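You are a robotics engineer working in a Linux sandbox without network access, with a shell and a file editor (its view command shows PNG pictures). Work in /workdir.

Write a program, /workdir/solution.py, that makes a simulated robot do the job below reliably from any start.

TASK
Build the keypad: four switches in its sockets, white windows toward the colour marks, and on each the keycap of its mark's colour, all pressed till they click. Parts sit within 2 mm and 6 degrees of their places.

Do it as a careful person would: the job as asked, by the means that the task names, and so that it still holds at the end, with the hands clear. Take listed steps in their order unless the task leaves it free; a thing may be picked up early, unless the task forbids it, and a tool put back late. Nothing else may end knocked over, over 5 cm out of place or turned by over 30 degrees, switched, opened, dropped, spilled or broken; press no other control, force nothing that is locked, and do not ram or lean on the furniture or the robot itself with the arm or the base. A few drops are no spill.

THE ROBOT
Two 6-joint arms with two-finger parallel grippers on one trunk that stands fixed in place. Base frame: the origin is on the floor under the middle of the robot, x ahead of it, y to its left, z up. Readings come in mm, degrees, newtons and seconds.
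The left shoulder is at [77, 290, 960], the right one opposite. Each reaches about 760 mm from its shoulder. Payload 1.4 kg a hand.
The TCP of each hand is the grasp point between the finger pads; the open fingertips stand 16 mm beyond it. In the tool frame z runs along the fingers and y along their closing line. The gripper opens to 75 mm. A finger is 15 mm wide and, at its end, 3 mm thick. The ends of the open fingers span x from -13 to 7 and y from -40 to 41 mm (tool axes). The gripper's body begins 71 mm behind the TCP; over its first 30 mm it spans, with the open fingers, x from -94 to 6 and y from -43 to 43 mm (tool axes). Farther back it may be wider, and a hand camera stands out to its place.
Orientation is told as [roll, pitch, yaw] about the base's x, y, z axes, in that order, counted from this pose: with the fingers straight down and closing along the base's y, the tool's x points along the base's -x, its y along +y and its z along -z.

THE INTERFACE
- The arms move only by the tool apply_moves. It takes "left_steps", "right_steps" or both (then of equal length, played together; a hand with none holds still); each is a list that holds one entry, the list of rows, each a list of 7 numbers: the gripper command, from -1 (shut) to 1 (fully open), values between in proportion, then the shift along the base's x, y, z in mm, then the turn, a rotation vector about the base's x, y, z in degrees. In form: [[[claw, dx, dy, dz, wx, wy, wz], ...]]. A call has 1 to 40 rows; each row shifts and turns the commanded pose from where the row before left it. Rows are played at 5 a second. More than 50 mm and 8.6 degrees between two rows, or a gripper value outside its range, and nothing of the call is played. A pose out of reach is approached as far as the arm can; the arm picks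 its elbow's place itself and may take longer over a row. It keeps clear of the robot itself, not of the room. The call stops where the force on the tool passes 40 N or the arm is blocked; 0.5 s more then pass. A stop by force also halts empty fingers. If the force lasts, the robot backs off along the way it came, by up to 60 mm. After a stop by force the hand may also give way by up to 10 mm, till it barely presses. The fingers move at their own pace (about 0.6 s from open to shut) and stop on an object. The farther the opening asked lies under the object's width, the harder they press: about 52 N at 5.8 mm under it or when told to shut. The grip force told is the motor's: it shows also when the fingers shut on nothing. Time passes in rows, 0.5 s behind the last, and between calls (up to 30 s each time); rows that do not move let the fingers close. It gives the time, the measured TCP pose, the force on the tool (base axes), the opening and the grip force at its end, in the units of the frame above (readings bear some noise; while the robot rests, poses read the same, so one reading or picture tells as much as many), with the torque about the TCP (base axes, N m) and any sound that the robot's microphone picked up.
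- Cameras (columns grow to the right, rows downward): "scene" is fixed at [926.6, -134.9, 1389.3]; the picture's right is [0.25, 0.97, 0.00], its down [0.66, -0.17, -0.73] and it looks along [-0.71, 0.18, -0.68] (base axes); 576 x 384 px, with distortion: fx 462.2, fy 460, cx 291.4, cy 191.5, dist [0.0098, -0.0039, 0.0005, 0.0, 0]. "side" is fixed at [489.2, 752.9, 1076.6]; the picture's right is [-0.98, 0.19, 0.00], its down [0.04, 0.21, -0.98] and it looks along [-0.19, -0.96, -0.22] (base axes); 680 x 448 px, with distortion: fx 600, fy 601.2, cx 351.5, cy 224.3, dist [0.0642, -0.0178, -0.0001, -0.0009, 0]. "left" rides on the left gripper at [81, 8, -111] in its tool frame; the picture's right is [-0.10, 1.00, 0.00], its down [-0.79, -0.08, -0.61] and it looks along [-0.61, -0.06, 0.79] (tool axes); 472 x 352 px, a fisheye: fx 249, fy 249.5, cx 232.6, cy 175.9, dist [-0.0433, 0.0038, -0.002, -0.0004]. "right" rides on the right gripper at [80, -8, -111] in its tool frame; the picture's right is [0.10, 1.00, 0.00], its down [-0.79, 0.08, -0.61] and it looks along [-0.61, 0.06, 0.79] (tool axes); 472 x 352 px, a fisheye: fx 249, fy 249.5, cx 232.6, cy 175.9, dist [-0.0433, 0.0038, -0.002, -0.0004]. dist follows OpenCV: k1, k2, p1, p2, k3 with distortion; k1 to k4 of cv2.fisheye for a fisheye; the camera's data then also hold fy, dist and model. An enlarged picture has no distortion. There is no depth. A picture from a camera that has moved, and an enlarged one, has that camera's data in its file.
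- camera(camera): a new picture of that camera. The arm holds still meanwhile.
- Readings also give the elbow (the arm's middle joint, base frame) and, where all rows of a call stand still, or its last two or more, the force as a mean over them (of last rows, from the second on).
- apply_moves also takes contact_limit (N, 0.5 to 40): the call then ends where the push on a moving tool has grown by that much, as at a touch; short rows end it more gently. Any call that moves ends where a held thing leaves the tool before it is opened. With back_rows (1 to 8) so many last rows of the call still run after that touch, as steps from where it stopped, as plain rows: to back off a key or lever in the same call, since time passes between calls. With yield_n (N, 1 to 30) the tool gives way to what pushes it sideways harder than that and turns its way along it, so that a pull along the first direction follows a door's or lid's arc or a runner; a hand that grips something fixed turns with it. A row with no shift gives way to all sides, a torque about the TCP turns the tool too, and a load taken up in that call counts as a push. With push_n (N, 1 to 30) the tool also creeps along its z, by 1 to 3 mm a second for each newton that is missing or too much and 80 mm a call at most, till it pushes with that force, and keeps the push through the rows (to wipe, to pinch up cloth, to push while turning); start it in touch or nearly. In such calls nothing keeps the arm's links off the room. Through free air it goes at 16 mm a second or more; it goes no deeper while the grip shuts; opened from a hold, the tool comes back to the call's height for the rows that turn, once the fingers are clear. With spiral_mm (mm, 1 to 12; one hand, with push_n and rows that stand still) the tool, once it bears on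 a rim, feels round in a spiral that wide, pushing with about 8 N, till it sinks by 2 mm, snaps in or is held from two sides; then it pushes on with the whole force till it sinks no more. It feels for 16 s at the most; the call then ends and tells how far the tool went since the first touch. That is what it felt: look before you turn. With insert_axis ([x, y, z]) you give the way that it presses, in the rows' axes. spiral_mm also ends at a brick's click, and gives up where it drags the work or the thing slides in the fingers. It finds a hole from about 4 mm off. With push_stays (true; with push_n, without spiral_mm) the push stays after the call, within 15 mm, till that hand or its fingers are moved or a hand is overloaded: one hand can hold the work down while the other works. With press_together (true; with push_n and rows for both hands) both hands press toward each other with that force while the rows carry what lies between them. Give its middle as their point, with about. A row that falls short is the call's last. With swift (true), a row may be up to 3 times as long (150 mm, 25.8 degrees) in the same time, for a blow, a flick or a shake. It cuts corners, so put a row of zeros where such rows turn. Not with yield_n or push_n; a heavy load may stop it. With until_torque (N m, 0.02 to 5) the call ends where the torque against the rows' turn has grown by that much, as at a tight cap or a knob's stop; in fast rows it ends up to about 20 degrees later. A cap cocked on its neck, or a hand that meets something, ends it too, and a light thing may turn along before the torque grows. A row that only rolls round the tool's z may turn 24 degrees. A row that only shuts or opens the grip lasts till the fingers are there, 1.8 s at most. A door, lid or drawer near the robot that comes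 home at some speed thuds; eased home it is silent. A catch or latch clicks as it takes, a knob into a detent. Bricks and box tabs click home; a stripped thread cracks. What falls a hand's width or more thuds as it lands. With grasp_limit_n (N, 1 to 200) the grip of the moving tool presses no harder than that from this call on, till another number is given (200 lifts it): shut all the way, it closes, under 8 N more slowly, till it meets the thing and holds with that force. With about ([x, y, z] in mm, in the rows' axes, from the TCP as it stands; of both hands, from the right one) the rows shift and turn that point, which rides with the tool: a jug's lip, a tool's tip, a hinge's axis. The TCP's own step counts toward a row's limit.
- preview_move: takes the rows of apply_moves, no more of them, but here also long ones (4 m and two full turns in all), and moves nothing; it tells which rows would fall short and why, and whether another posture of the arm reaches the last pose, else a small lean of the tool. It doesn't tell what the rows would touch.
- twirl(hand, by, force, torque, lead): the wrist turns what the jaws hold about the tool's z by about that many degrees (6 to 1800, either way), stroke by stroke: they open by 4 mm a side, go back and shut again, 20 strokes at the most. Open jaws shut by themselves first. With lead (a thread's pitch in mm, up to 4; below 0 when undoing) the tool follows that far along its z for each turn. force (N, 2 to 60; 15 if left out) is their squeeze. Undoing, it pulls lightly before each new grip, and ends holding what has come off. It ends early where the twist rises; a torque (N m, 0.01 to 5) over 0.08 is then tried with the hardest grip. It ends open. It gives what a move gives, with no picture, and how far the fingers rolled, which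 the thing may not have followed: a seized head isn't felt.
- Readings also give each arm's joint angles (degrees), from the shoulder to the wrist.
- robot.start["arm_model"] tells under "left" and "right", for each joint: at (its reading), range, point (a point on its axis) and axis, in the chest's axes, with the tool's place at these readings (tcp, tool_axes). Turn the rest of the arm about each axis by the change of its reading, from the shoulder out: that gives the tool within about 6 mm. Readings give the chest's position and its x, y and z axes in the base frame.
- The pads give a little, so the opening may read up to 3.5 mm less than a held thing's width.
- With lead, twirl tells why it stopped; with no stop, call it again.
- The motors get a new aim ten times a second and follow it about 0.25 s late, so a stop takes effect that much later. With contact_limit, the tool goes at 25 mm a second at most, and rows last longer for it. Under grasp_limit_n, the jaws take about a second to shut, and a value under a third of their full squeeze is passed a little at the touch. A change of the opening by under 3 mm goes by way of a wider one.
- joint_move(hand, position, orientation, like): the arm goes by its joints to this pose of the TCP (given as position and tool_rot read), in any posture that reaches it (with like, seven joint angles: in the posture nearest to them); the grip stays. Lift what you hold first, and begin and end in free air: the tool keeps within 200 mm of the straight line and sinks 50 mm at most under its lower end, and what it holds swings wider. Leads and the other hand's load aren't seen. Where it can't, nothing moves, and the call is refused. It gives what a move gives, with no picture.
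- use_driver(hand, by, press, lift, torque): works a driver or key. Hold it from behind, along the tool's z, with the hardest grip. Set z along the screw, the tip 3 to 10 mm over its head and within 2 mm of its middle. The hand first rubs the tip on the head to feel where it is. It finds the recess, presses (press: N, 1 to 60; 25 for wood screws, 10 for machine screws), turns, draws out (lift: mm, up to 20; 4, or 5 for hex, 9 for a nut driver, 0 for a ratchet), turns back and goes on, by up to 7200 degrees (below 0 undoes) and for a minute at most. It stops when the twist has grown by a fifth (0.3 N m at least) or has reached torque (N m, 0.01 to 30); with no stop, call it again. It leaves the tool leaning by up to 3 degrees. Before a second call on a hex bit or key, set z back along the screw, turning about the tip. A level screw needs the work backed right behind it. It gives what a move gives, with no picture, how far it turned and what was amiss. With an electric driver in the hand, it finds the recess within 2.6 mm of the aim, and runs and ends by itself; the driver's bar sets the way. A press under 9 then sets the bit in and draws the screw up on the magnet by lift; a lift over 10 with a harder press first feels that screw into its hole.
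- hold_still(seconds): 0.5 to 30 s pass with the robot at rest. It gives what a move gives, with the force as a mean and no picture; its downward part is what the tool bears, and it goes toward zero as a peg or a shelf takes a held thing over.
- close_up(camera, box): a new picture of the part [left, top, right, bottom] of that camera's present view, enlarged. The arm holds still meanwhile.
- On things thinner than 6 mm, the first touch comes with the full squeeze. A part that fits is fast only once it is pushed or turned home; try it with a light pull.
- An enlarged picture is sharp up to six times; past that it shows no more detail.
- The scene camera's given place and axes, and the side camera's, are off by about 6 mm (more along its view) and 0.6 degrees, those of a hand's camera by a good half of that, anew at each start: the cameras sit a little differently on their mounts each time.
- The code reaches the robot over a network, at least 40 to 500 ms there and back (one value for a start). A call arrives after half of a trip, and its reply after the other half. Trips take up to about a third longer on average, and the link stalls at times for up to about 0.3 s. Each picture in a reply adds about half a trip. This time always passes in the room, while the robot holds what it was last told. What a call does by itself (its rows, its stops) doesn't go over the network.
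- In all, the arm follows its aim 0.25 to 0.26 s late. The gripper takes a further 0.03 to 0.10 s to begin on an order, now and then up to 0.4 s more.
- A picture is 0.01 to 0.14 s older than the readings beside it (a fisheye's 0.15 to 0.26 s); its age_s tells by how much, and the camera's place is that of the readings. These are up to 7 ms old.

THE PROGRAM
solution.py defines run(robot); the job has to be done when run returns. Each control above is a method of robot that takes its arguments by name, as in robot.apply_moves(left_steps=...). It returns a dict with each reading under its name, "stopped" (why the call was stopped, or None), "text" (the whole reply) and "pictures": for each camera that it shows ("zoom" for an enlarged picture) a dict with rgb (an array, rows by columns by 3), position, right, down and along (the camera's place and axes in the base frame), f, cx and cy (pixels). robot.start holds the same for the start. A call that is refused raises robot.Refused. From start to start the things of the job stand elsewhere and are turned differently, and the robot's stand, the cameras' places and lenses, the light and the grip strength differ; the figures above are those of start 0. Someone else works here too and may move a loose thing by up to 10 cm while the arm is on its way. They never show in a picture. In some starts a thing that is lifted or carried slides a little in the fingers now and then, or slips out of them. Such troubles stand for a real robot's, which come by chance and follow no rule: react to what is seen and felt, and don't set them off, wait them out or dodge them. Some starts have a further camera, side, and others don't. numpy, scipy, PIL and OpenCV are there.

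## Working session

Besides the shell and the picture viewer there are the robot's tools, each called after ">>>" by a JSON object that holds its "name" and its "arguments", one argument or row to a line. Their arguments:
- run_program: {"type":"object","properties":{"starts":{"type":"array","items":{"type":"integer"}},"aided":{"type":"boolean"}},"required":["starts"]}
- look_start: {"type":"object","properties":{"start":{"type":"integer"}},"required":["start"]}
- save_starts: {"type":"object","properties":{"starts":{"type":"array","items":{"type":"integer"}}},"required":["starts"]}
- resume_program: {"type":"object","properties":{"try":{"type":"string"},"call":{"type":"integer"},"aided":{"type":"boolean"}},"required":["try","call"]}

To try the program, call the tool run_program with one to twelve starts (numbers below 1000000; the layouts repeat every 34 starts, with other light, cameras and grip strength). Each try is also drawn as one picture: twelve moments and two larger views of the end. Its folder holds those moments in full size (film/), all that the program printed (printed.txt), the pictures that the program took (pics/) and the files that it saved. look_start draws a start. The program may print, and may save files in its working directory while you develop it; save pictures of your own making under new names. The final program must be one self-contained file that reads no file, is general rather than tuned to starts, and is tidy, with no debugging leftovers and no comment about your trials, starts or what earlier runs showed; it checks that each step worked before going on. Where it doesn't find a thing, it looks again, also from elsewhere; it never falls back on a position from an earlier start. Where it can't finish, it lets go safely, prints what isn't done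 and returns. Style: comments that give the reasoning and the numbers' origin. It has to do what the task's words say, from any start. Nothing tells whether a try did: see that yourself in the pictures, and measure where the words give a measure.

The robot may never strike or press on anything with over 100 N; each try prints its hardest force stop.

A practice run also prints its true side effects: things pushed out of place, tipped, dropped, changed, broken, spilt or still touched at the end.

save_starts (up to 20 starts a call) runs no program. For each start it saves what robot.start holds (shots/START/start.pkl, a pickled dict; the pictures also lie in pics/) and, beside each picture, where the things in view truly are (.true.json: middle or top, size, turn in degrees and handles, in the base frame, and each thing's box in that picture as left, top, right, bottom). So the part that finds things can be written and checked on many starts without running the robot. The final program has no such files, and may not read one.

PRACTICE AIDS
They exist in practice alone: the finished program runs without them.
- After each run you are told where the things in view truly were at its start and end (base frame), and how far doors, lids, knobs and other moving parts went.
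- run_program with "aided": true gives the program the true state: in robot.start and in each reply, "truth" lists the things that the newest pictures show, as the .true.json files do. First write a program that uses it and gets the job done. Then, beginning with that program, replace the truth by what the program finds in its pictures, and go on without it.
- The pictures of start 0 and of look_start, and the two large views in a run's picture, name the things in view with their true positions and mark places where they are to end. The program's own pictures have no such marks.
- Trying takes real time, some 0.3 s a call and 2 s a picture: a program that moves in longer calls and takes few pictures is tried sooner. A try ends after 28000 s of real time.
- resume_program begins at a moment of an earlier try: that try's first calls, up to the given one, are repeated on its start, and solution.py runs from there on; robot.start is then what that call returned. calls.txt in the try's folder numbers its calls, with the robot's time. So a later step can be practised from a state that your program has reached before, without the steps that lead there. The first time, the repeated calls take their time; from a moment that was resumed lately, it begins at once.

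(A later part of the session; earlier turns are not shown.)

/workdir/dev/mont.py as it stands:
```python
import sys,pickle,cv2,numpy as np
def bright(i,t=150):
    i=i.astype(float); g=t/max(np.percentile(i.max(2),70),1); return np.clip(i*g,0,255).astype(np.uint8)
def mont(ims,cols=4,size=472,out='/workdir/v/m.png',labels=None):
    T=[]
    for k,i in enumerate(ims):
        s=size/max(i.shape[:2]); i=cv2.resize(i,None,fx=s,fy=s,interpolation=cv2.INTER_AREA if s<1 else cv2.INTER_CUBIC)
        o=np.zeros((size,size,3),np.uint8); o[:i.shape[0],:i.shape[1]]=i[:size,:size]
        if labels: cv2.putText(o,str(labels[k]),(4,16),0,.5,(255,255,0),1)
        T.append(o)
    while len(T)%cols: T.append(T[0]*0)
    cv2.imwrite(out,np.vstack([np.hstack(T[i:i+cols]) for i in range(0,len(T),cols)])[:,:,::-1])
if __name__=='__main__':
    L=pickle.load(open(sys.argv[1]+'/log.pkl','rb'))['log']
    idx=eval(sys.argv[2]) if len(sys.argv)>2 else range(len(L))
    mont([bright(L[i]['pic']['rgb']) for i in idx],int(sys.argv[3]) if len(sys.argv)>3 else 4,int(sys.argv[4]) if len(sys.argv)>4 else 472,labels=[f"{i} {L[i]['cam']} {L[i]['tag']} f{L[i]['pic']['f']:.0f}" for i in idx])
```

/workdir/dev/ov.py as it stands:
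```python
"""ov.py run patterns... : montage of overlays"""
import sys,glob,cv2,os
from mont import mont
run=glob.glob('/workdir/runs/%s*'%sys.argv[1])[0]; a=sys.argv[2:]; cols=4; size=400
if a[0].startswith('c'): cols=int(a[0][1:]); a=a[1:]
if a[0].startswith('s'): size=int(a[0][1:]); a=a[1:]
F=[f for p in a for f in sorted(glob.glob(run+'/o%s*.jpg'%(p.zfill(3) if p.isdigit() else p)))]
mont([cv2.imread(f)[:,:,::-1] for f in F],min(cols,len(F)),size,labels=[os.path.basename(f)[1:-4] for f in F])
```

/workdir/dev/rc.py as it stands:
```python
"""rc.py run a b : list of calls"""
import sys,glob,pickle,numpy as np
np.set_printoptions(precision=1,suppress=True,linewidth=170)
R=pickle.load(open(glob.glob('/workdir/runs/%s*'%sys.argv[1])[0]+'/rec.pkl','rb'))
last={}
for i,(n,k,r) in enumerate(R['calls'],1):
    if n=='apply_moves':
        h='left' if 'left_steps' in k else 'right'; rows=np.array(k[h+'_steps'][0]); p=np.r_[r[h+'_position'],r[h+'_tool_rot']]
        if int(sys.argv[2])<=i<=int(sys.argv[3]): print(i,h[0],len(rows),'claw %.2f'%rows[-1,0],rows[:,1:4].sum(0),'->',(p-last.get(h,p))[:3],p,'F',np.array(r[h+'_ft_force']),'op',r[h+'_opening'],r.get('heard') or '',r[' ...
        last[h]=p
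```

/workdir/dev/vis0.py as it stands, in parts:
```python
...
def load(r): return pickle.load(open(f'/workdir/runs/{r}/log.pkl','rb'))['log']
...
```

```bash
cd /workdir; grep -v -E "identify|spot_case" runs/015_start1/dbg.txt | cut -c1-130 | head -150; tail -8 runs/015_start1/dbg.txt
```

```text
[11] case left 0.98 2.8 -0.8 -0.2 -1.4 0.5 -7.8
[15] fingertips left 0.99 2.1 0.8 -3.8 -0.1 -0.1 -0.2
[16] case left 0.98 2.5 -5.5 -3.4 -0.2 0.2 -0.3
[20] fingertips left 0.96 2.1 0.8 -3.8 -0.1 -0.1 -0.2
[21] case left 0.97 -1.7 0.4 0.5 0.7 0.5 0.3
[25] fingertips left 0.99 2.1 0.7 -3.8 -0.0 -0.1 -0.2
[26] case left 0.99 1.9 -1.0 -0.4 -0.7 -0.3 -0.2
[33] fingertips right 0.97 -0.9 0.5 3.5 -0.2 -0.1 0.3
[34] case right 0.98 -9.3 -2.4 9.6 1.3 1.0 -2.5
[38] fingertips right 0.98 -0.9 0.4 3.3 -0.2 -0.1 0.3
[39] case right 0.96 1.5 -1.3 -0.8 -0.3 0.0 -0.2
[43] fingertips right 0.98 -0.9 0.4 3.3 -0.2 -0.1 0.3
[44] case right 0.97 -1.3 1.5 0.8 0.2 -0.0 0.4
[71] STEP switch (351 69 749.2 h103 t1) left pitch -0>-0 key0 (339 196 760.4 h146 t0) cost 0.0 t132
[75]  part 0.87 -1.1 -1.2 0.8 -0.2 -0.2 0.1 | miss -0.6 -1.4 -28.9
[77]  part 0.81 0.2 -0.1 -0.4 0.1 -0.1 0.1 | miss -1.6 0.2 -15.1
[79]  part 0.73 -0.5 0.1 0.7 0.2 0.1 -0.2 | miss -0.2 0.4 0.9
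[80]  grip 14.6
[82]  held 0.87 0.1 0.0 -0.1 -2.1 -0.9 0.1 | at  F-1
[85] case left 0.79 0.7 -1.3 -0.8 -0.7 0.1 -0.4
[85]  held 0.86 0.0 0.0 -0.1 0.0 0.7 -0.0 | at -0.3 -0.4 27.0 -0.8 -0.8 0.7 F1
[85] SETBACK the switch has shifted in the fingers too far to be seated 0.86
[86]  grip 14.6
[89]  held 0.81 0.0 -0.1 -0.1 -0.2 -0.4 -0.0 | at  F1
[99]  part 0.85 0.5 -1.2 0.4 0.1 -0.5 -0.3 | miss 0.8 0.2 -21.1
[99] STEP switch (341 99 750.4 h45 t1) left pitch -0>0 key1 (324 206 759.5 h145 t0) cost 0.0 t185
[103]  part 0.80 0.9 1.0 -0.0 0.0 0.1 0.1 | miss 0.7 0.7 -28.9
[105]  part 0.82 -0.8 -0.8 0.3 0.1 -0.2 -0.3 | miss -0.0 -1.0 -13.8
[107]  part 0.75 -0.8 -0.5 -0.1 0.3 -0.2 0.0 | miss -1.6 0.0 -0.5
[108]  grip 14.6
[110]  held 0.84 -0.3 0.0 -0.2 0.3 0.6 -0.2 | at  F-2
[113] case left 0.95 -0.3 1.2 1.2 0.6 0.5 0.2
[113]  held 0.76 -0.0 -0.0 -0.1 -0.1 0.2 0.1 | at -0.9 0.5 26.1 0.2 0.8 0.1 F1
[115]  held 0.66 0.0 0.0 0.1 0.1 0.1 -0.1 | at 1.4 -0.5 15.8 0.3 -0.1 0.2 F2
[117]  held 0.60 -0.0 0.0 0.0 0.2 0.1 -0.1 | at 0.9 -0.8 10.0 0.1 -0.2 0.1 F2
[119]  held 0.63 -0.0 0.0 0.0 0.1 -0.0 -0.1 | at -0.1 -0.2 1.9 -0.4 -0.5 -0.1 F17
[123]  seat switch open 0.98 -0.0 0.3 1.4 -1.3 -0.3 0.2
[127] HEARD snap
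[130]  seat switch clicked 0.99 0.0 0.1 0.3 -1.2 0.1 0.1
[130] SEATED switch Fmax 17
[130] STEP switch (490 -15 748.2 h149 t0) left pitch 20>20 key0 (339 195 761.2 h145 t0) cost 1.5 t234
[134]  part 0.96 3.9 -0.9 2.9 0.3 -0.5 -0.0 | miss 5.4 -1.4 -28.9
[136]  part 0.90 0.5 1.7 0.5 0.2 -0.1 0.1 | miss -0.1 2.0 -13.0
[138]  part 0.85 0.5 0.1 0.2 -0.0 -0.1 0.1 | miss -0.7 1.3 -0.5
[139]  grip 14.6
[141]  held 0.83 -0.7 0.2 -0.6 -0.2 -0.0 -0.0 | at  F-1
[144] case left 0.87 -0.4 0.9 0.4 1.0 -0.9 0.2
[144]  held 0.85 -0.0 -0.1 -0.1 -0.2 -0.1 -0.2 | at -0.1 0.4 24.0 1.5 -0.1 -0.6 F-0
[146]  held 0.85 0.0 0.1 0.1 0.1 0.1 0.2 | at -1.5 -1.1 16.0 0.9 0.4 -0.3 F1
[148]  held 0.81 0.1 -0.0 -0.1 0.2 -0.2 0.0 | at 0.1 -0.5 8.6 -0.0 -0.1 -0.0 F0
[150]  held 0.83 -0.0 -0.0 -0.1 -0.1 -0.1 0.0 | at 0.6 -0.1 1.1 0.0 -0.2 0.0 F16
[154]  seat switch open 0.99 0.6 -0.2 1.7 -0.5 -0.3 -0.3
[158] HEARD snap
[161]  seat switch clicked 0.99 0.1 -0.1 0.2 -0.7 -0.2 -0.4
[161] SEATED switch Fmax 16
[161] STEP switch (494 -53 749.5 h131 t0) left pitch 25>25 key2 (307 217 761.5 h146 t1) cost 2.4 t287
[165]  part 0.96 4.4 -3.5 2.4 0.1 -0.5 1.8 | miss 5.1 -3.4 -27.3
[167]  part 0.89 0.2 -0.1 0.4 0.2 -0.1 0.2 | miss 0.1 0.4 -13.3
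[169]  part 0.74 -0.4 0.6 0.4 -0.2 -0.2 0.0 | miss 0.5 1.7 1.7
[172]  part 0.76 1.0 1.3 -0.3 0.0 0.1 0.1 | miss 1.1 1.2 -0.4
[173]  grip 14.6
[175]  held 0.78 0.2 0.1 0.5 -2.8 -0.3 1.6 | at  F-2
[178] case left 0.90 -1.3 -0.1 0.7 -0.1 0.4 -0.1
[178]  held 0.88 -0.0 -0.0 0.1 -0.2 0.1 -0.0 | at -1.5 -0.7 26.6 -0.1 0.3 0.0 F1
[180]  held 0.84 -0.1 -0.0 0.1 -0.3 0.4 -0.0 | at 0.4 -0.3 17.6 0.3 -0.3 -0.1 F2
[182]  held 0.80 0.0 0.0 0.1 0.1 -0.2 -0.1 | at 0.6 0.2 7.5 0.1 -0.2 -0.2 F2
[185] case left 0.88 -0.8 0.7 -1.9 0.1 0.4 0.1
[185]  held 0.83 -0.0 0.0 -0.0 0.4 0.2 0.1 | at -0.4 0.3 3.0 -0.3 -0.4 0.1 F26
[189]  seat switch open 0.96 0.0 -0.0 1.3 -0.4 -0.8 1.1
[193] HEARD snap
[196]  seat switch clicked 0.98 0.1 0.0 0.0 -0.2 -0.6 0.6
[196] SEATED switch Fmax 26
[196] STEP switch (554 82 749.0 h-152 t1) left pitch 26>25 key3 (290 228 763.4 h146 t1) cost 2.4 t345
[200]  part 0.95 -0.4 2.0 7.1 -0.3 0.0 1.4 | miss -1.3 2.5 -22.7
[202]  part 0.93 0.1 1.1 0.3 0.1 -0.0 0.1 | miss -0.8 1.8 -13.9
[204]  part 0.82 -0.1 0.0 -0.0 0.1 -0.2 0.1 | miss -0.7 -0.5 0.8
[205]  grip 14.6
[207]  held 0.66 -0.3 0.1 -0.1 0.4 1.2 -0.0 | at  F-2
[210] case left 0.90 -0.6 -1.2 -0.8 0.0 -0.0 -0.3
[210]  held 0.69 0.1 -0.0 0.1 0.1 -1.7 -0.1 | at -0.2 -0.7 26.4 -0.3 1.7 -0.0 F1
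[210] SETBACK the switch has shifted in the fingers too far to be seated 0.69
[211]  grip 14.6
[214]  held 0.88 -0.2 -0.0 -0.0 0.0 -0.1 0.1 | at  F1
[223]  part 0.95 -0.4 0.2 1.6 0.6 -0.4 0.1 | miss 0.0 1.5 -20.1
[223] STEP switch (400 160 754.2 h60 t1) left pitch -1>-0 key3 (289 227 762.6 h146 t0) cost 0.0 t395
[227]  part 0.85 1.2 1.0 0.1 -0.5 0.0 0.1 | miss 0.4 0.4 -29.4
[229]  part 0.86 -0.2 -0.2 -0.1 -0.0 -0.1 0.0 | miss 0.2 0.4 -15.6
[231]  part 0.76 -0.1 0.4 0.1 0.4 -0.3 0.1 | miss 0.5 -0.2 1.4
[234]  part 0.75 -0.3 -1.0 0.1 -0.0 0.0 -0.2 | miss -0.6 -0.4 0.7
[235]  grip 14.8
[237]  held 0.80 0.4 -0.0 0.3 1.3 -0.2 -0.6 | at  F-2
[240] case left 0.90 2.2 1.2 0.4 -0.6 0.5 0.3
[240]  held 0.70 0.0 -0.0 0.0 -0.3 0.0 -0.2 | at -0.2 2.2 26.0 -0.5 0.3 -0.3 F1
[242]  held 0.68 -0.0 -0.0 0.0 0.2 -0.1 -0.1 | at 1.4 -1.5 14.8 0.4 -0.5 -0.2 F1
[243] SETBACK the switch has shifted in the fingers too far to be seated 0.68
[244]  grip 14.8
[247]  held 0.72 0.0 -0.0 -0.1 0.0 0.2 0.3 | at  F-0
[256]  part 0.96 3.7 0.8 0.7 -30.4 -1.4 1.2 | miss 4.7 0.3 -21.6
[256] STEP switch (403 160 753.7 h-178 t30) left pitch -5>25 table (400 160 753.0 h90 t0) cost 9.3 t448
[260]  part 0.91 -1.1 0.6 0.6 -0.6 -0.2 0.0 | miss -1.2 1.2 -30.0
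[262]  part 0.90 0.2 0.2 0.5 0.0 -0.0 0.1 | miss -1.7 0.6 -14.0
[264] SETBACK the switch is not where it was 0.16
[269] STEP switch (405 160 750.1 h-178 t29) left pitch 24>-5 table (400 160 753.0 h150 t0) cost 9.3 t480
[273]  part 0.92 -3.9 -0.3 3.7 -2.8 1.8 -0.9 | miss -4.8 0.3 -25.9
[275]  part 0.81 0.3 1.8 0.1 2.0 0.1 0.0 | miss 0.6 0.4 -13.7
[277]  part 0.78 -0.3 -1.9 0.0 -0.5 0.1 -0.2 | miss 0.2 -0.4 0.2
[278]  grip 14.7
[280]  held 0.83 0.7 0.1 0.5 -2.4 -0.6 -0.0 | at -1.1 0.7 30.2 29.8 8.6 29.9 F-1
[283]  held 0.73 -0.0 -0.0 -0.0 -0.3 -0.3 -0.0 | at 0.1 0.8 30.3 0.3 -0.4 -0.1 F1
[291]  part 0.85 0.2 -0.9 2.2 0.3 -0.6 -0.4 | miss -0.7 0.0 -22.4
[291] STEP switch (401 161 755.2 h150 t1) left pitch 0>1 key3 (291 227 762.9 h146 t1) cost 2.5 t523
[295]  part 0.87 0.6 0.8 -1.0 0.2 0.1 0.5 | miss 1.7 -0.3 -30.5
[297]  part 0.79 0.3 -0.7 0.5 0.1 -0.1 -0.2 | miss 1.3 -1.2 -13.3
[299]  part 0.74 -0.6 -0.3 -0.1 0.0 -0.1 0.0 | miss -0.5 -1.5 -1.4
[302]  part 0.75 -0.2 -0.4 0.0 0.0 -0.0 -0.1 | miss -1.3 0.3 0.2
[303]  grip 14.6
[305]  held 0.81 0.0 0.1 -0.2 1.8 -0.8 -0.3 | at  F-1
[308] case left 0.82 -0.5 -0.7 0.1 0.1 0.1 -0.3
[308]  held 0.79 0.0 0.0 -0.0 0.1 0.3 0.1 | at 0.6 0.3 25.7 -0.2 0.1 0.1 F1
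[310]  held 0.76 0.0 0.1 0.0 0.3 0.3 -0.0 | at -0.5 0.2 15.9 -0.1 -0.7 -0.1 F0
[312]  held 0.79 -0.1 -0.1 -0.1 -0.1 0.4 0.1 | at 0.4 0.2 9.1 0.4 -0.8 -0.1 F0
[314]  held 0.79 -0.0 0.0 -0.0 0.0 0.4 0.2 | at 0.1 -0.2 2.6 0.2 0.0 0.2 F11
[318]  seat switch open 0.96 -0.0 0.2 1.3 -0.1 -0.8 0.1
[322] HEARD snap
[325]  seat switch clicked 0.98 0.2 -0.1 0.5 -0.3 -0.5 0.0
[325] SEATED switch Fmax 12
[325] STEP blue keycap (440 207 740.6 h27 t0) left pitch 15>15 key1 (323 205 770.0 h-34 t1) cost 4.8 t578
[329]  part 0.86 -3.4 0.8 6.9 0.2 -0.4 0.8 | miss -2.0 0.7 -22.5
[331]  part 0.91 -0.5 -0.5 -0.2 0.1 -0.2 -0.1 | miss -1.1 -0.7 -14.5
[333]  part 0.69 0.1 0.3 0.3 0.2 -0.2 -0.1 | miss -0.6 -0.3 0.9
[334]  grip 17.1
[336]  held 0.78 0.3 0.2 0.2 0.5 -0.3 0.2 | at  F-1
[339] case left 0.91 0.2 0.6 -0.0 0.1 0.3 0.2
[339]  held 0.62 -1.3 -0.1 -3.1 -0.1 12.9 -0.1 | at 0.4 1.1 21.5 -0.0 -12.9 -0.6 F-1
[341]  held 0.63 0.0 -0.0 -0.1 -0.6 -0.0 -0.3 | at -0.1 -0.9 14.8 0.4 -3.9 -0.9 F-0
[344]  held 0.62 0.1 0.0 -0.0 0.2 0.1 0.0 | at -1.7 -0.5 14.5 -0.1 -0.8 -0.3 F2
[346]  held 0.59 -0.0 -0.1 -0.1 -0.0 -0.1 0.1 | at 0.1 0.3 7.4 0.2 -0.4 -0.2 F2
[348]  held 0.58 0.1 0.0 -0.0 0.1 -0.0 -0.1 | at -0.4 0.0 -0.1 -0.2 0.4 -0.1 F10
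[352]  seat blue keycap open 0.94 -0.4 -0.0 1.5 -0.1 1.2 0.4
[357] HEARD snap
[360]  seat blue keycap clicked 0.96 -0.2 0.0 0.1 -0.4 1.0 0.6
[360] SEATED blue keycap Fmax 19
[360] STEP red keycap (460 39 739.2 h78 t1) left pitch 20>20 key2 (307 216 769.7 h56 t1) cost 8.0 t635
[364]  part 0.98 -0.6 1.6 7.6 -0.7 -0.6 0.9 | miss 0.9 -0.3 -23.0
[366]  part 0.94 -0.9 -0.8 0.6 -0.0 -0.1 -0.2 | miss -2.5 0.4 -13.2
[368]  part 0.79 -0.0 -0.4 -0.4 0.1 -0.5 0.1 | miss -1.6 -0.3 -0.5
[369]  grip 16.9
[371]  held 0.80 0.7 0.0 0.5 -0.0 -0.6 -0.6 | at  F-0
[374] case left 0.93 -0.6 0.5 0.0 0.1 0.1 0.0
[374]  held 0.82 -0.0 0.0 -0.0 0.3 0.0 0.2 | at -1.3 -1.4 25.3 -0.2 0.2 0.5 F1
[468] SEATED green keycap Fmax 19
[472] case left 0.95 2.1 0.1 0.0 -0.7 0.1 0.2
[473]  seat blue keycap clicked 0.99 -0.1 0.3 0.2 0.2 0.5 0.5
[474]  seat red keycap clicked 0.98 0.0 -0.0 -0.0 0.3 0.5 -0.4
[475] case left 0.75 -0.1 0.1 0.3 0.4 -0.2 0.1
[475]  seat yellow keycap clicked 0.97 0.2 0.0 0.3 0.2 0.6 -0.0
[476]  seat green keycap clicked 1.00 -0.1 -0.0 -0.1 0.5 1.1 0.0
[478] END [] cpu 78 real 601
```

View /workdir/runs/015_start1/film.png

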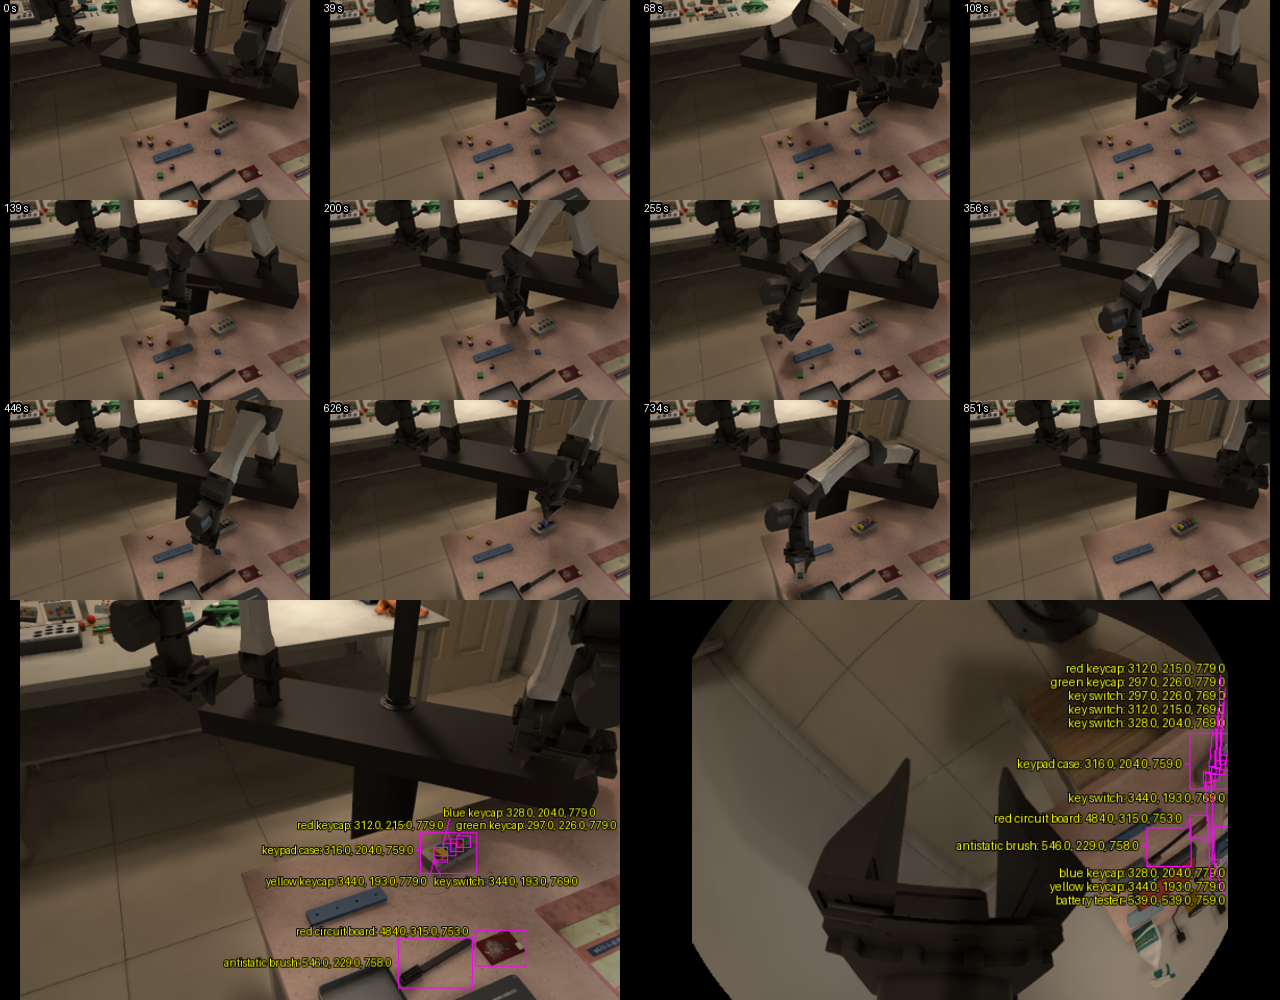

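```bash
cd /workdir/dev; python3 rc.py 015_start1 245 264; grep -B8 -A3 "fell short" ../runs/015_start1/dbg.txt | cut -c1-130;  python3 ov.py 015_start1 c4 s400 237 247 256 260 262 264_f 277 280
```

```text
245 l 9 claw -1.00 [109.8 -69.2  12.9] -> [111.8 -68.9  13.4] [406.  159.1 815.7  -2.8   0.5   2.3] F [-4.8  2.   1.4] op 14.8  
246 l 6 claw -1.00 [ -2.1  -0.6 -15.6] -> [ -3.1  -0.9 -14.7] [402.9 158.2 801.   -2.3   1.3   3.1] F [ 0.9 -0.8 -0.4] op 14.8  
248 l 12 claw -1.00 [  0.8  -0.1 -25.2] -> [ -0.4  -1.5 -25.1] [402.5 156.7 775.9  -2.4   0.5   2.6] F [-1.4 -0.8  2.3] op 14.8  
249 l 2 claw -1.00 [ 0.  0. -2.] -> [-0.4 -0.6 -3.4] [402.1 156.1 772.5  -2.4   0.5   2.5] F [-2.1  0.5  1.2] op 14.8  
250 l 2 claw -1.00 [ 0.  0. -2.] -> [ 0.4  0.5 -1.9] [402.5 156.6 770.6  -2.4   0.5   2.6] F [-0.2 -0.6  0.8] op 14.8  
251 l 2 claw -1.00 [ 0.  0. -2.] -> [ 0.1  0.1 -0.5] [402.6 156.7 770.1  -2.3   0.6   2.6] F [-4.1  1.8  4. ] op 14.8  
252 l 2 claw -1.00 [ 0.  0. -2.] -> [ 0.2  0.4 -0.1] [402.8 157.1 770.   -2.3   0.8   2.7] F [-2.5  1.2  5.3] op 14.8  
253 l 2 claw -1.00 [ 0.  0. -2.] -> [-0.1  0.2 -0.4] [402.7 157.3 769.6  -2.3   0.8   2.7] F [ 2.7 -0.4 10.1] op 14.8  
254 l 3 claw -0.40 [0. 0. 0.] -> [ 0.  -0.1  0.9] [402.7 157.2 770.5  -2.3   0.8   2.7] F [-0.6  0.9  1.9] op 23.8  
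255 l 7 claw -0.40 [ 0.  0. 30.] -> [ 0.2  0.  23.3] [402.9 157.2 793.8  -2.3   0.5   2.6] F [ 1.  -0.5 -1.1] op 22.8  
257 l 18 claw -0.40 [ 6.9  7.8 21.9] -> [ 5.8  7.9 22.1] [408.7 165.1 815.9   0.3   6.4  93.1] F [ 1.9 -1.1 -0.9] op 22.8  
258 l 6 claw -0.40 [  1.   -0.3 -13.6] -> [  1.2  -0.9 -12.8] [409.9 164.2 803.1   0.1   6.8  93.5] F [-0.3 -0.7  0.3] op 22.8  
259 l 3 claw -0.32 [0. 0. 0.] -> [-0.1  0.1 -0.2] [409.8 164.3 802.9   0.1   6.8  93.5] F [0.  0.5 1. ] op 25.9  
261 l 9 claw -0.32 [ -1.3   1.1 -16.3] -> [  0.6   0.6 -15.8] [410.4 164.9 787.1  -0.1   7.1  93.6] F [-0.3 -0.4 -0.1] op 25.9  
263 l 8 claw -0.32 [ -1.2   0.2 -14.3] -> [ -1.2   0.7 -14.9] [409.2 165.6 772.2  -0.1   7.1  93.5] F [-0.3  0.1  1.1] op 25.9  
[406]  seat yellow keycap clicked 0.95 0.1 -0.1 0.2 0.2 -0.3 0.1
[406] SEATED yellow keycap Fmax 11
[406] STEP green keycap (594 59 740.6 h25 t0) left pitch 35>35 key3 (290 225 769.8 h-34 t1) cost 12.2 t723
[410]  part 0.90 -0.7 -0.9 9.7 -0.1 -1.6 1.3 | miss 0.5 -1.2 -18.7
[412]  part 0.91 -0.4 -0.1 0.2 0.1 -0.4 0.1 | miss 0.2 0.7 -12.4
[414]  part 0.86 0.1 0.8 -0.2 0.2 -0.2 0.2 | miss 0.3 -0.1 -0.4
[415]  grip 16.9
[417]  held 0.82 -1.0 0.0 1.4 -1.5 22.6 2.3 | at  F-1
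[419] SETBACK the left arm fell short of where it was sent 0.68
[420]  grip 16.9
[423]  held 0.62 0.0 -0.2 0.0 0.3 0.8 -0.1 | at  F2
[430] identify green keycap 592.6 56.7 (600 57 751.1 h23 t2) 0.96
```

View /workdir/v/m.png

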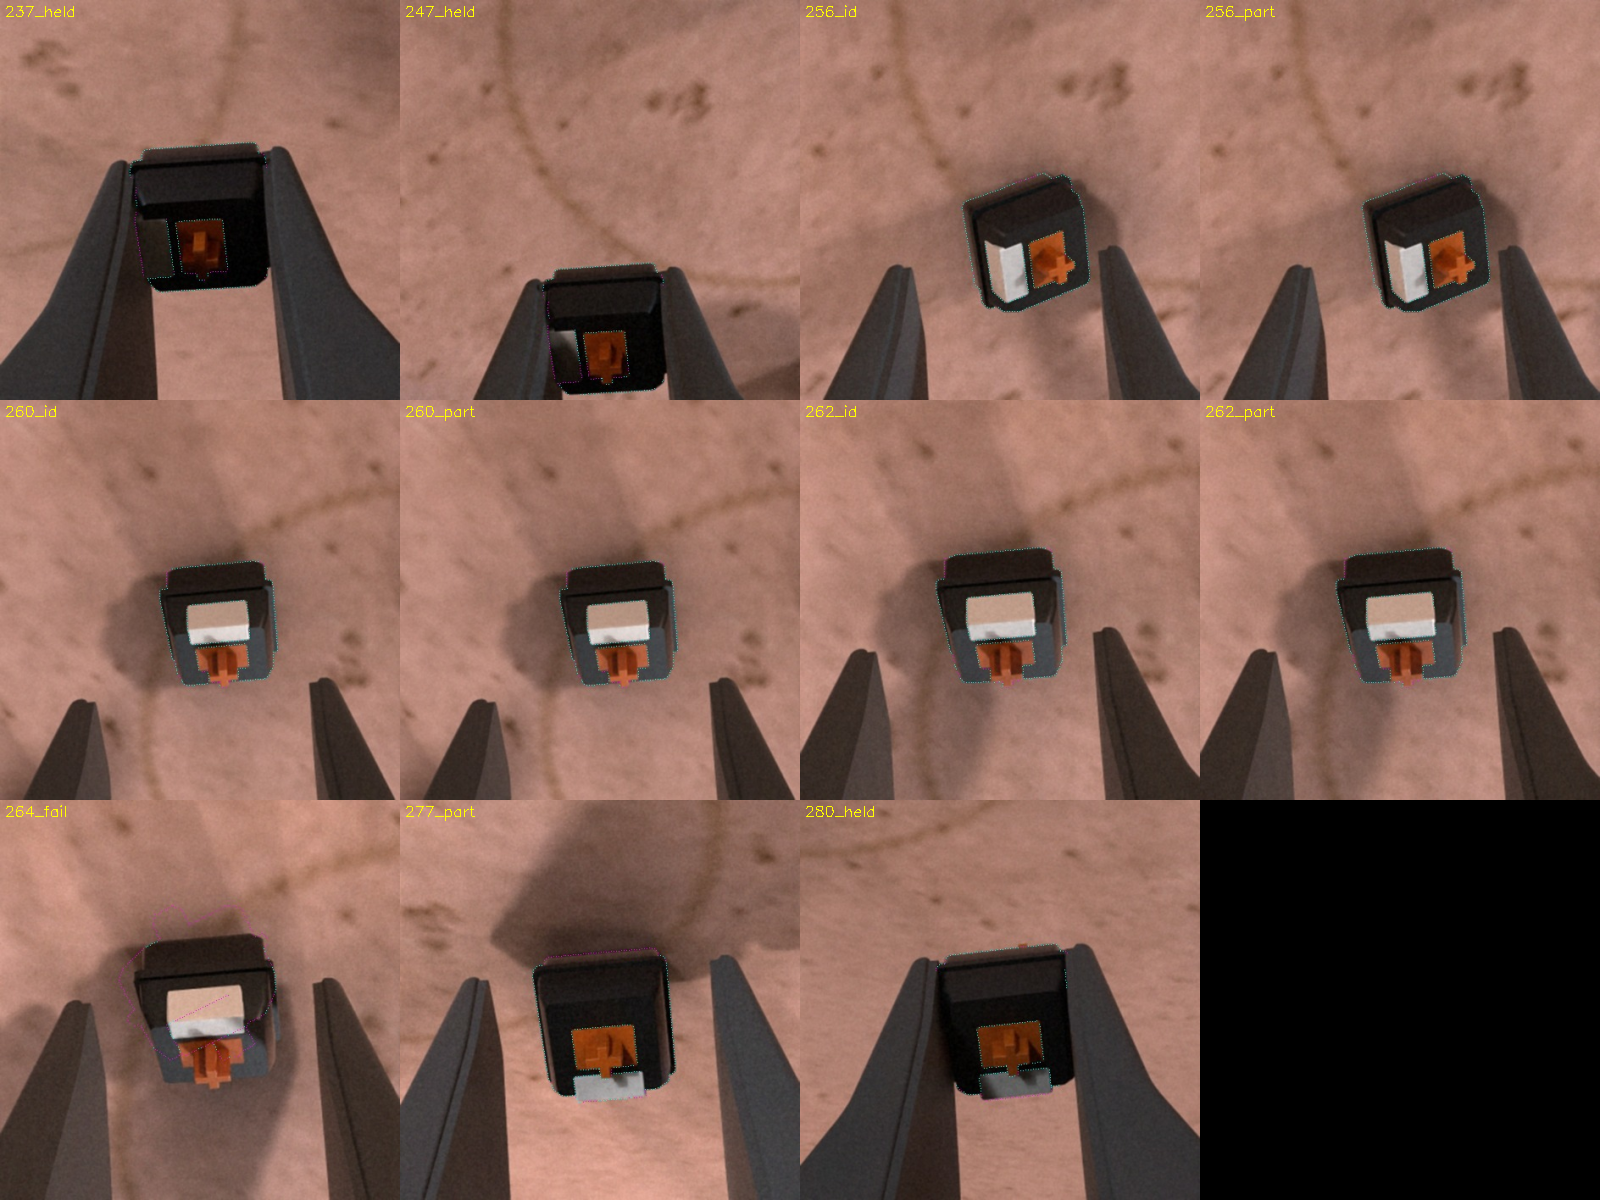

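```bash
cd /workdir/dev; python3 rc.py 015_start1 413 432; grep -A14 "fell short" ../runs/015_start1/dbg.txt | cut -c1-130 | tail -11; grep -E "STEP|SETBACK|SEATED|identify" ../runs/015_start9/dbg.txt | cut -c1-120; grep -B7 SETBACK ../runs/015_start9/dbg.txt | cut -c1-120
```

```text
413 l 8 claw -0.25 [  0.1   0.1 -12.6] -> [  0.1   1.2 -12.3] [592.4  56.3 771.5  -2.4 -35.4  29. ] F [ 4.6 -4.  -1.6] op 27.9  
415 l 6 claw -1.00 [0. 0. 0.] -> [ 1.7 -0.6  3. ] [594.1  55.7 774.5  -2.7 -35.6  29.1] F [ 0.  -0.4  0.5] op 16.9  
416 l 7 claw -1.00 [ 0.  0. 30.] -> [-0.7  0.3 28.5] [593.4  56.  803.   -2.6 -35.6  29.1] F [-1.7  1.5 -0.8] op 16.9  
418 l 28 claw -1.00 [-304.3  172.3   29.1] -> [-292.   171.2   36.1] [301.4 227.2 839.1   0.8 -56.5 -33.5] F [ 2.2 -1.8 -0.1] op 16.9  
419 l 8 claw -1.00 [-12.6   0.9 -23.9] -> [ 0.   0.3 -1.3] [301.4 227.5 837.8   0.8 -56.5 -33.5] F [-0.2 -0.8  1.8] op 16.9  
420 l 6 claw -1.00 [0. 0. 0.] -> [ 0.   0.  -0.1] [301.4 227.5 837.7   0.7 -56.5 -33.5] F [-0.9  0.5  1.9] op 16.9  
421 l 21 claw -1.00 [ 289.3 -174.2   -3.8] -> [ 289.6 -175.    -3.8] [591.   52.5 833.9   1.4 -58.4  25.3] F [-3.9  4.1  0.6] op 16.9  
422 l 9 claw -1.00 [ -0.5   0.1 -33.1] -> [ -0.4   1.8 -30.8] [590.6  54.3 803.1   0.9 -58.4  25.8] F [-0.2  0.6  1.5] op 16.9  
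424 l 12 claw -1.00 [ -0.6  -2.  -26.7] -> [ -1.6  -2.1 -27.4] [589.   52.2 775.7   0.3 -58.8  26.2] F [ 3.1 -1.6  3.8] op 16.9  
425 l 2 claw -1.00 [ 0.  0. -2.] -> [ 0.   0.  -0.5] [589.   52.2 775.2   0.4 -58.8  26.1] F [ 0.1 -1.2  6.6] op 16.9  
426 l 2 claw -1.00 [ 0.  0. -2.] -> [-0.1 -0.5 -0.7] [588.9  51.7 774.5   0.5 -58.7  25.9] F [-2.   0.9  9.3] op 16.9  
427 l 2 claw -1.00 [ 0.  0. -2.] -> [ 1.  -1.2 -1.1] [589.9  50.5 773.4   1.  -58.6  24.9] F [-4.   3.  13.2] op 16.9  
428 l 3 claw -0.33 [0. 0. 0.] -> [ 0.2 -0.7  0.2] [590.1  49.8 773.6   0.8 -58.6  24.8] F [ 1.8 -2.1 11.7] op 24.9  
429 l 7 claw -0.33 [ 0.  0. 30.] -> [-1.5  0.9 22.5] [588.6  50.7 796.1   0.5 -58.5  26.1] F [ 2.8 -1.1 -1.4] op 24.9  
431 l 19 claw -0.33 [12.2 11.6 19.3] -> [12.4 12.3 19.8] [601.   63.  815.9   0.5 -32.2 -65.4] F [ 3.1 -0.7 -0.5] op 24.9  
432 l 6 claw -0.33 [ -0.1  -1.  -13.1] -> [  1.1  -0.8 -10.5] [602.1  62.2 805.4   0.6 -32.1 -65.8] F [ 0.  -0.2  1.5] op 24.9  
[430]  part 0.96 7.5 0.7 0.7 -0.1 -0.2 -3.1 | miss 9.7 1.2 -29.4
[430] STEP green keycap (600 57 751.1 h23 t2) left pitch 31>30 key3 (290 225 769.8 h56 t1) cost 8.6 t770
[434]  part 0.92 2.8 0.4 -2.3 -0.6 1.8 0.4 | miss 1.4 0.3 -33.9
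[436]  part 0.93 0.3 0.7 0.2 -0.2 -0.4 0.3 | miss 1.0 1.7 -13.2
[438]  part 0.72 0.1 0.1 -0.1 -0.4 0.5 -1.3 | miss 0.1 -0.3 1.2
[439]  grip 17.1
[441]  held 0.66 0.2 -0.1 0.2 -0.3 7.6 -0.0 | at  F-0
[444] case left 0.84 -0.7 2.3 -0.3 -0.2 0.4 0.4
[444]  held 0.59 -0.0 0.2 0.0 0.2 -0.2 0.1 | at -4.9 1.6 25.9 -0.5 0.5 -0.4 F-1
[446]  held 0.62 -0.0 -0.0 0.0 0.1 -0.3 0.0 | at -4.7 1.5 26.1 -0.6 0.9 -0.3 F-0
[449]  held 0.62 0.0 -0.0 0.0 0.4 -0.1 0.2 | at -2.3 -1.0 16.6 -0.7 0.7 0.5 F3
[46] identify switch 346.0 -24.0 (345 -24 752.6 h143 t1) 0.87
[47] identify switch 396.0 -74.0 (395 -74 754.2 h142 t0) 0.89
[48] identify switch 398.0 -22.0 (399 -24 754.5 h121 t0) 0.95
[49] identify switch 396.0 -132.0 (397 -133 753.6 h-97 t0) 0.79
[50] identify yellow keycap 362.0 60.0 (363 58 744.4 h26 t0) 1.00
[51] identify blue keycap 450.0 4.0 False 0.09
[52] identify blue keycap 456.0 -118.0 False 0.10
[53] identify red keycap 350.0 102.0 (351 102 744.9 h3 t1) 1.00
[54] identify green keycap 350.0 -64.0 (352 -67 744.1 h2 t0) 1.00
[59] identify blue keycap 546.0 -80.0 (546 -79 749.0 h63 t0) 1.00
[59] STEP switch (399 -24 754.5 h121 t0) left pitch 15>15 key3 (519 77 763.9 h100 t0) cost 0.9 t105
[91] SEATED switch Fmax 2
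[91] STEP switch (395 -74 754.2 h142 t0) left pitch 20>20 key2 (523 58 765.0 h99 t0) cost 1.6 t158
[123] SEATED switch Fmax 6
[123] STEP switch (345 -24 752.6 h143 t1) left pitch 26>25 key1 (526 40 764.8 h99 t0) cost 2.5 t208
[140] SETBACK the switch has shifted in the fingers too far to be seated 0.92
[154] STEP switch (399 20 755.0 h45 t0) left pitch 25>25 key0 (529 22 764.2 h100 t0) cost 3.3 t259
[186] SEATED switch Fmax 8
[186] STEP switch (397 -133 753.6 h-97 t0) right pitch 0>0 table (400 0 754.3 h-150 t0) cost 11.0 t78
[211] STEP switch (399 1 754.9 h-150 t0) left pitch 25>25 key1 (525 40 763.5 h99 t0) cost 5.0 t316
[243] SEATED switch Fmax 8
[243] STEP green keycap (352 -67 744.1 h2 t0) left pitch 15>15 key3 (519 77 771.2 h9 t0) cost 1.3 t417
[278] SEATED green keycap Fmax 12
[278] STEP red keycap (351 102 744.9 h3 t1) left pitch 20>20 key2 (522 59 771.3 h9 t0) cost 1.6 t472
[310] SEATED red keycap Fmax 9
[310] STEP yellow keycap (363 58 744.4 h26 t0) left pitch 30>30 key0 (528 21 771.2 h-81 t0) cost 3.6 t523
[318] identify yellow keycap 360.3 58.7 (360 59 748.3 h26 t2) 0.83
[343] SEATED yellow keycap Fmax 8
[343] STEP blue keycap (546 -79 749.0 h63 t0) left pitch 40>40 key1 (525 40 771.1 h9 t1) cost 6.2 t580
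[383] SEATED blue keycap Fmax 10
[129]  part 0.93 -1.0 -0.8 0.1 -0.1 -0.1 -0.1 | miss -1.7 -1.9 -14.2
[131]  part 0.80 -0.8 -0.3 -0.1 0.0 -0.0 0.0 | miss -1.8 -0.9 -0.4
[134]  part 0.83 0.2 0.3 0.1 -0.0 0.0 0.0 | miss -0.9 -0.7 1.0
[135]  grip 14.4
[137]  held 0.88 0.0 -0.0 0.2 0.9 -0.3 -0.4 | at  F-2
[140] case left 0.91 0.0 0.9 -0.7 0.1 0.1 0.1
[140]  held 0.92 0.0 0.1 0.1 0.4 -0.2 0.1 | at -0.1 0.4 26.9 -0.1 0.4 -0.0 F1
[140] SETBACK the switch has shifted in the fingers too far to be seated 0.92
```

```bash
cd /workdir/dev; python3 ov.py 015_start1 c4 s400 414 417 423 438 441 333 336 339_h
```

```text
(no output)
```

View /workdir/v/m.png

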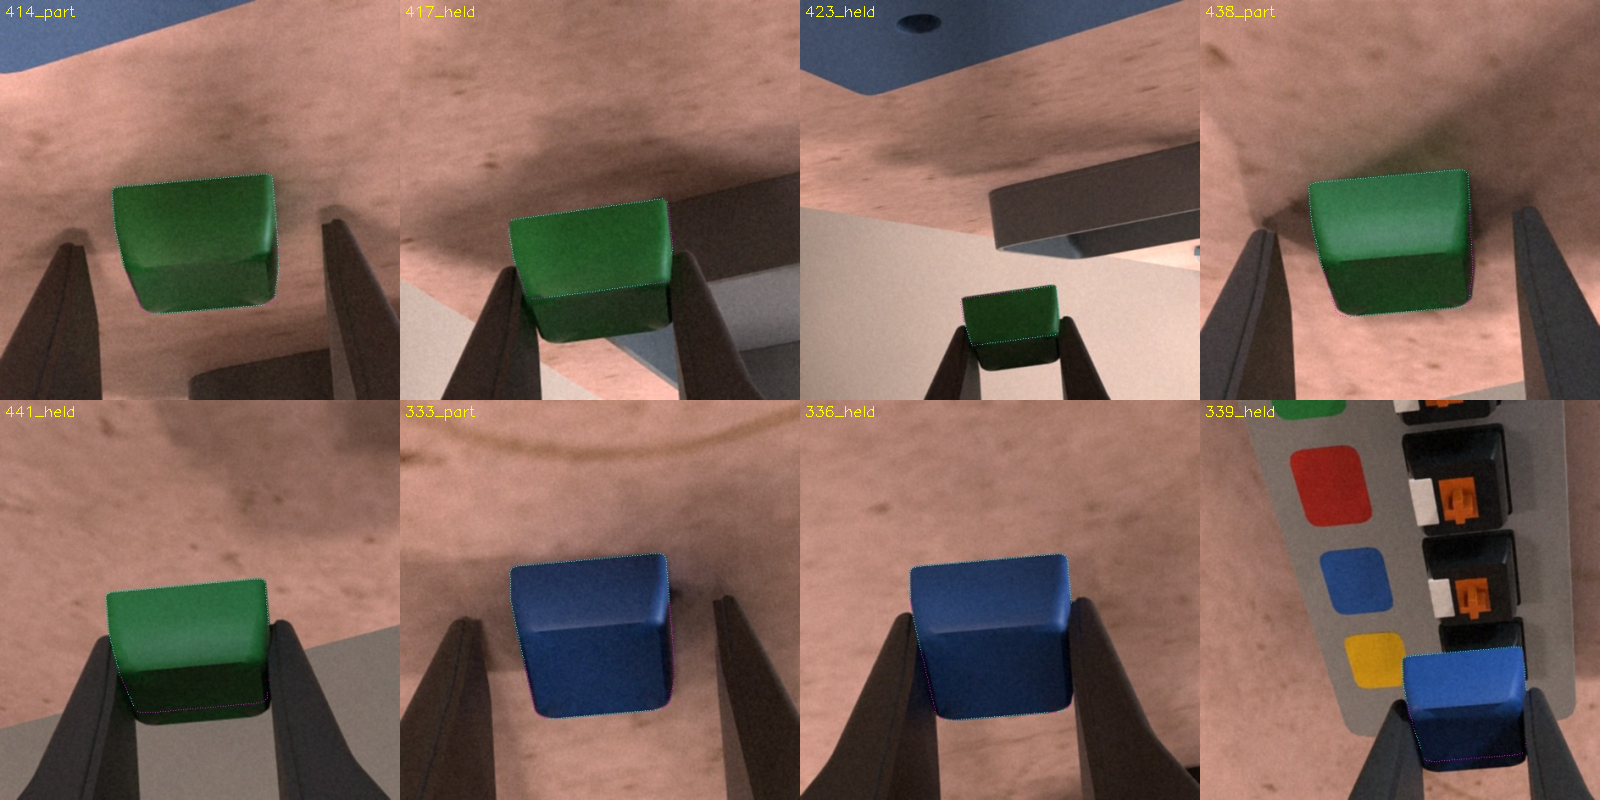

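```bash
cd /workdir/dev; ls ../runs/015_start1/pics | sed -n '9,14p;$p'; ls ../runs/015_start1/pics/*zoom.png | wc -l; python3 -c "
import pickle;L=pickle.load(open('../runs/015_start1/looks.pkl','rb'));print(len(L),[l['n'] for l in L[:8]])
R=pickle.load(open('../runs/015_start1/rec.pkl','rb'));n,k,r=R['calls'][81];print(n,r.keys());print(r['truth'][:2]); print(R['calls'][80][2].get('truth'))" | cut -c1-900; du -sh ../runs/015_start1
```

```text
007_zoom.json
007_zoom.png
012_zoom.json
012_zoom.png
013_zoom.json
013_zoom.png
527_zoom.png
160
160 [6, 10, 11, 15, 16, 20, 21, 25]
close_up dict_keys(['stopped', 'text', '5.82 times; it has an f, cx and cy of its own', 'truth', 'pictures'])
[{'name': 'keypad case', 'centre': [316.0, 204.0, 759.0], 'size': [100.0, 48.0, 18.0], 'yaw': -34.0, 'tilt': 0, 'foot_top_z': [750.0, 768.0]}, {'name': 'key switch', 'centre': [497.0, -15.0, 759.0], 'size': [16.0, 16.0, 18.0], 'yaw': -30.0, 'tilt': 0, 'foot_top_z': [750.0, 768.0]}]
[{'name': 'keypad case', 'centre': [316.0, 204.0, 759.0], 'size': [100.0, 48.0, 18.0], 'yaw': -34.0, 'tilt': 0, 'foot_top_z': [750.0, 768.0]}, {'name': 'key switch', 'centre': [497.0, -15.0, 759.0], 'size': [16.0, 16.0, 18.0], 'yaw': -30.0, 'tilt': 0, 'foot_top_z': [750.0, 768.0]}, {'name': 'key switch', 'centre': [355.0, 66.0, 787.0], 'size': [16.0, 16.0, 18.0], 'yaw': -76.0, 'tilt': 2, 'foot_top_z': [778.0, 797.0]}, {'name': 'key switch', 'centre': [504.0, -55.0, 759.0], 'size': [16.0, 16.0, 18.0], 'yaw': -47.0, 'tilt': 0, 'foot_top_z': [750.0, 768.0]}, {'name': 'key switch', 'centre': [557.0, 84.0, 759.0], 'size': [16.0, 16.0, 18.0], 'yaw': 29.0, 'tilt': 0, 'foot_top_z': [750.0, 768.0]}, {'name': 'green keycap', 'centre': [596.0, 61.0, 755.0], 'size': [18.0, 18.0, 9.0], 'yaw': 26.0, 'tilt': 0, 'foot_top_z': [750.0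, 759.0]}, {'name': 'red keycap', 'centre': [464.0, 39.0, 755.0], 'size'
67M	../runs/015_start1
```

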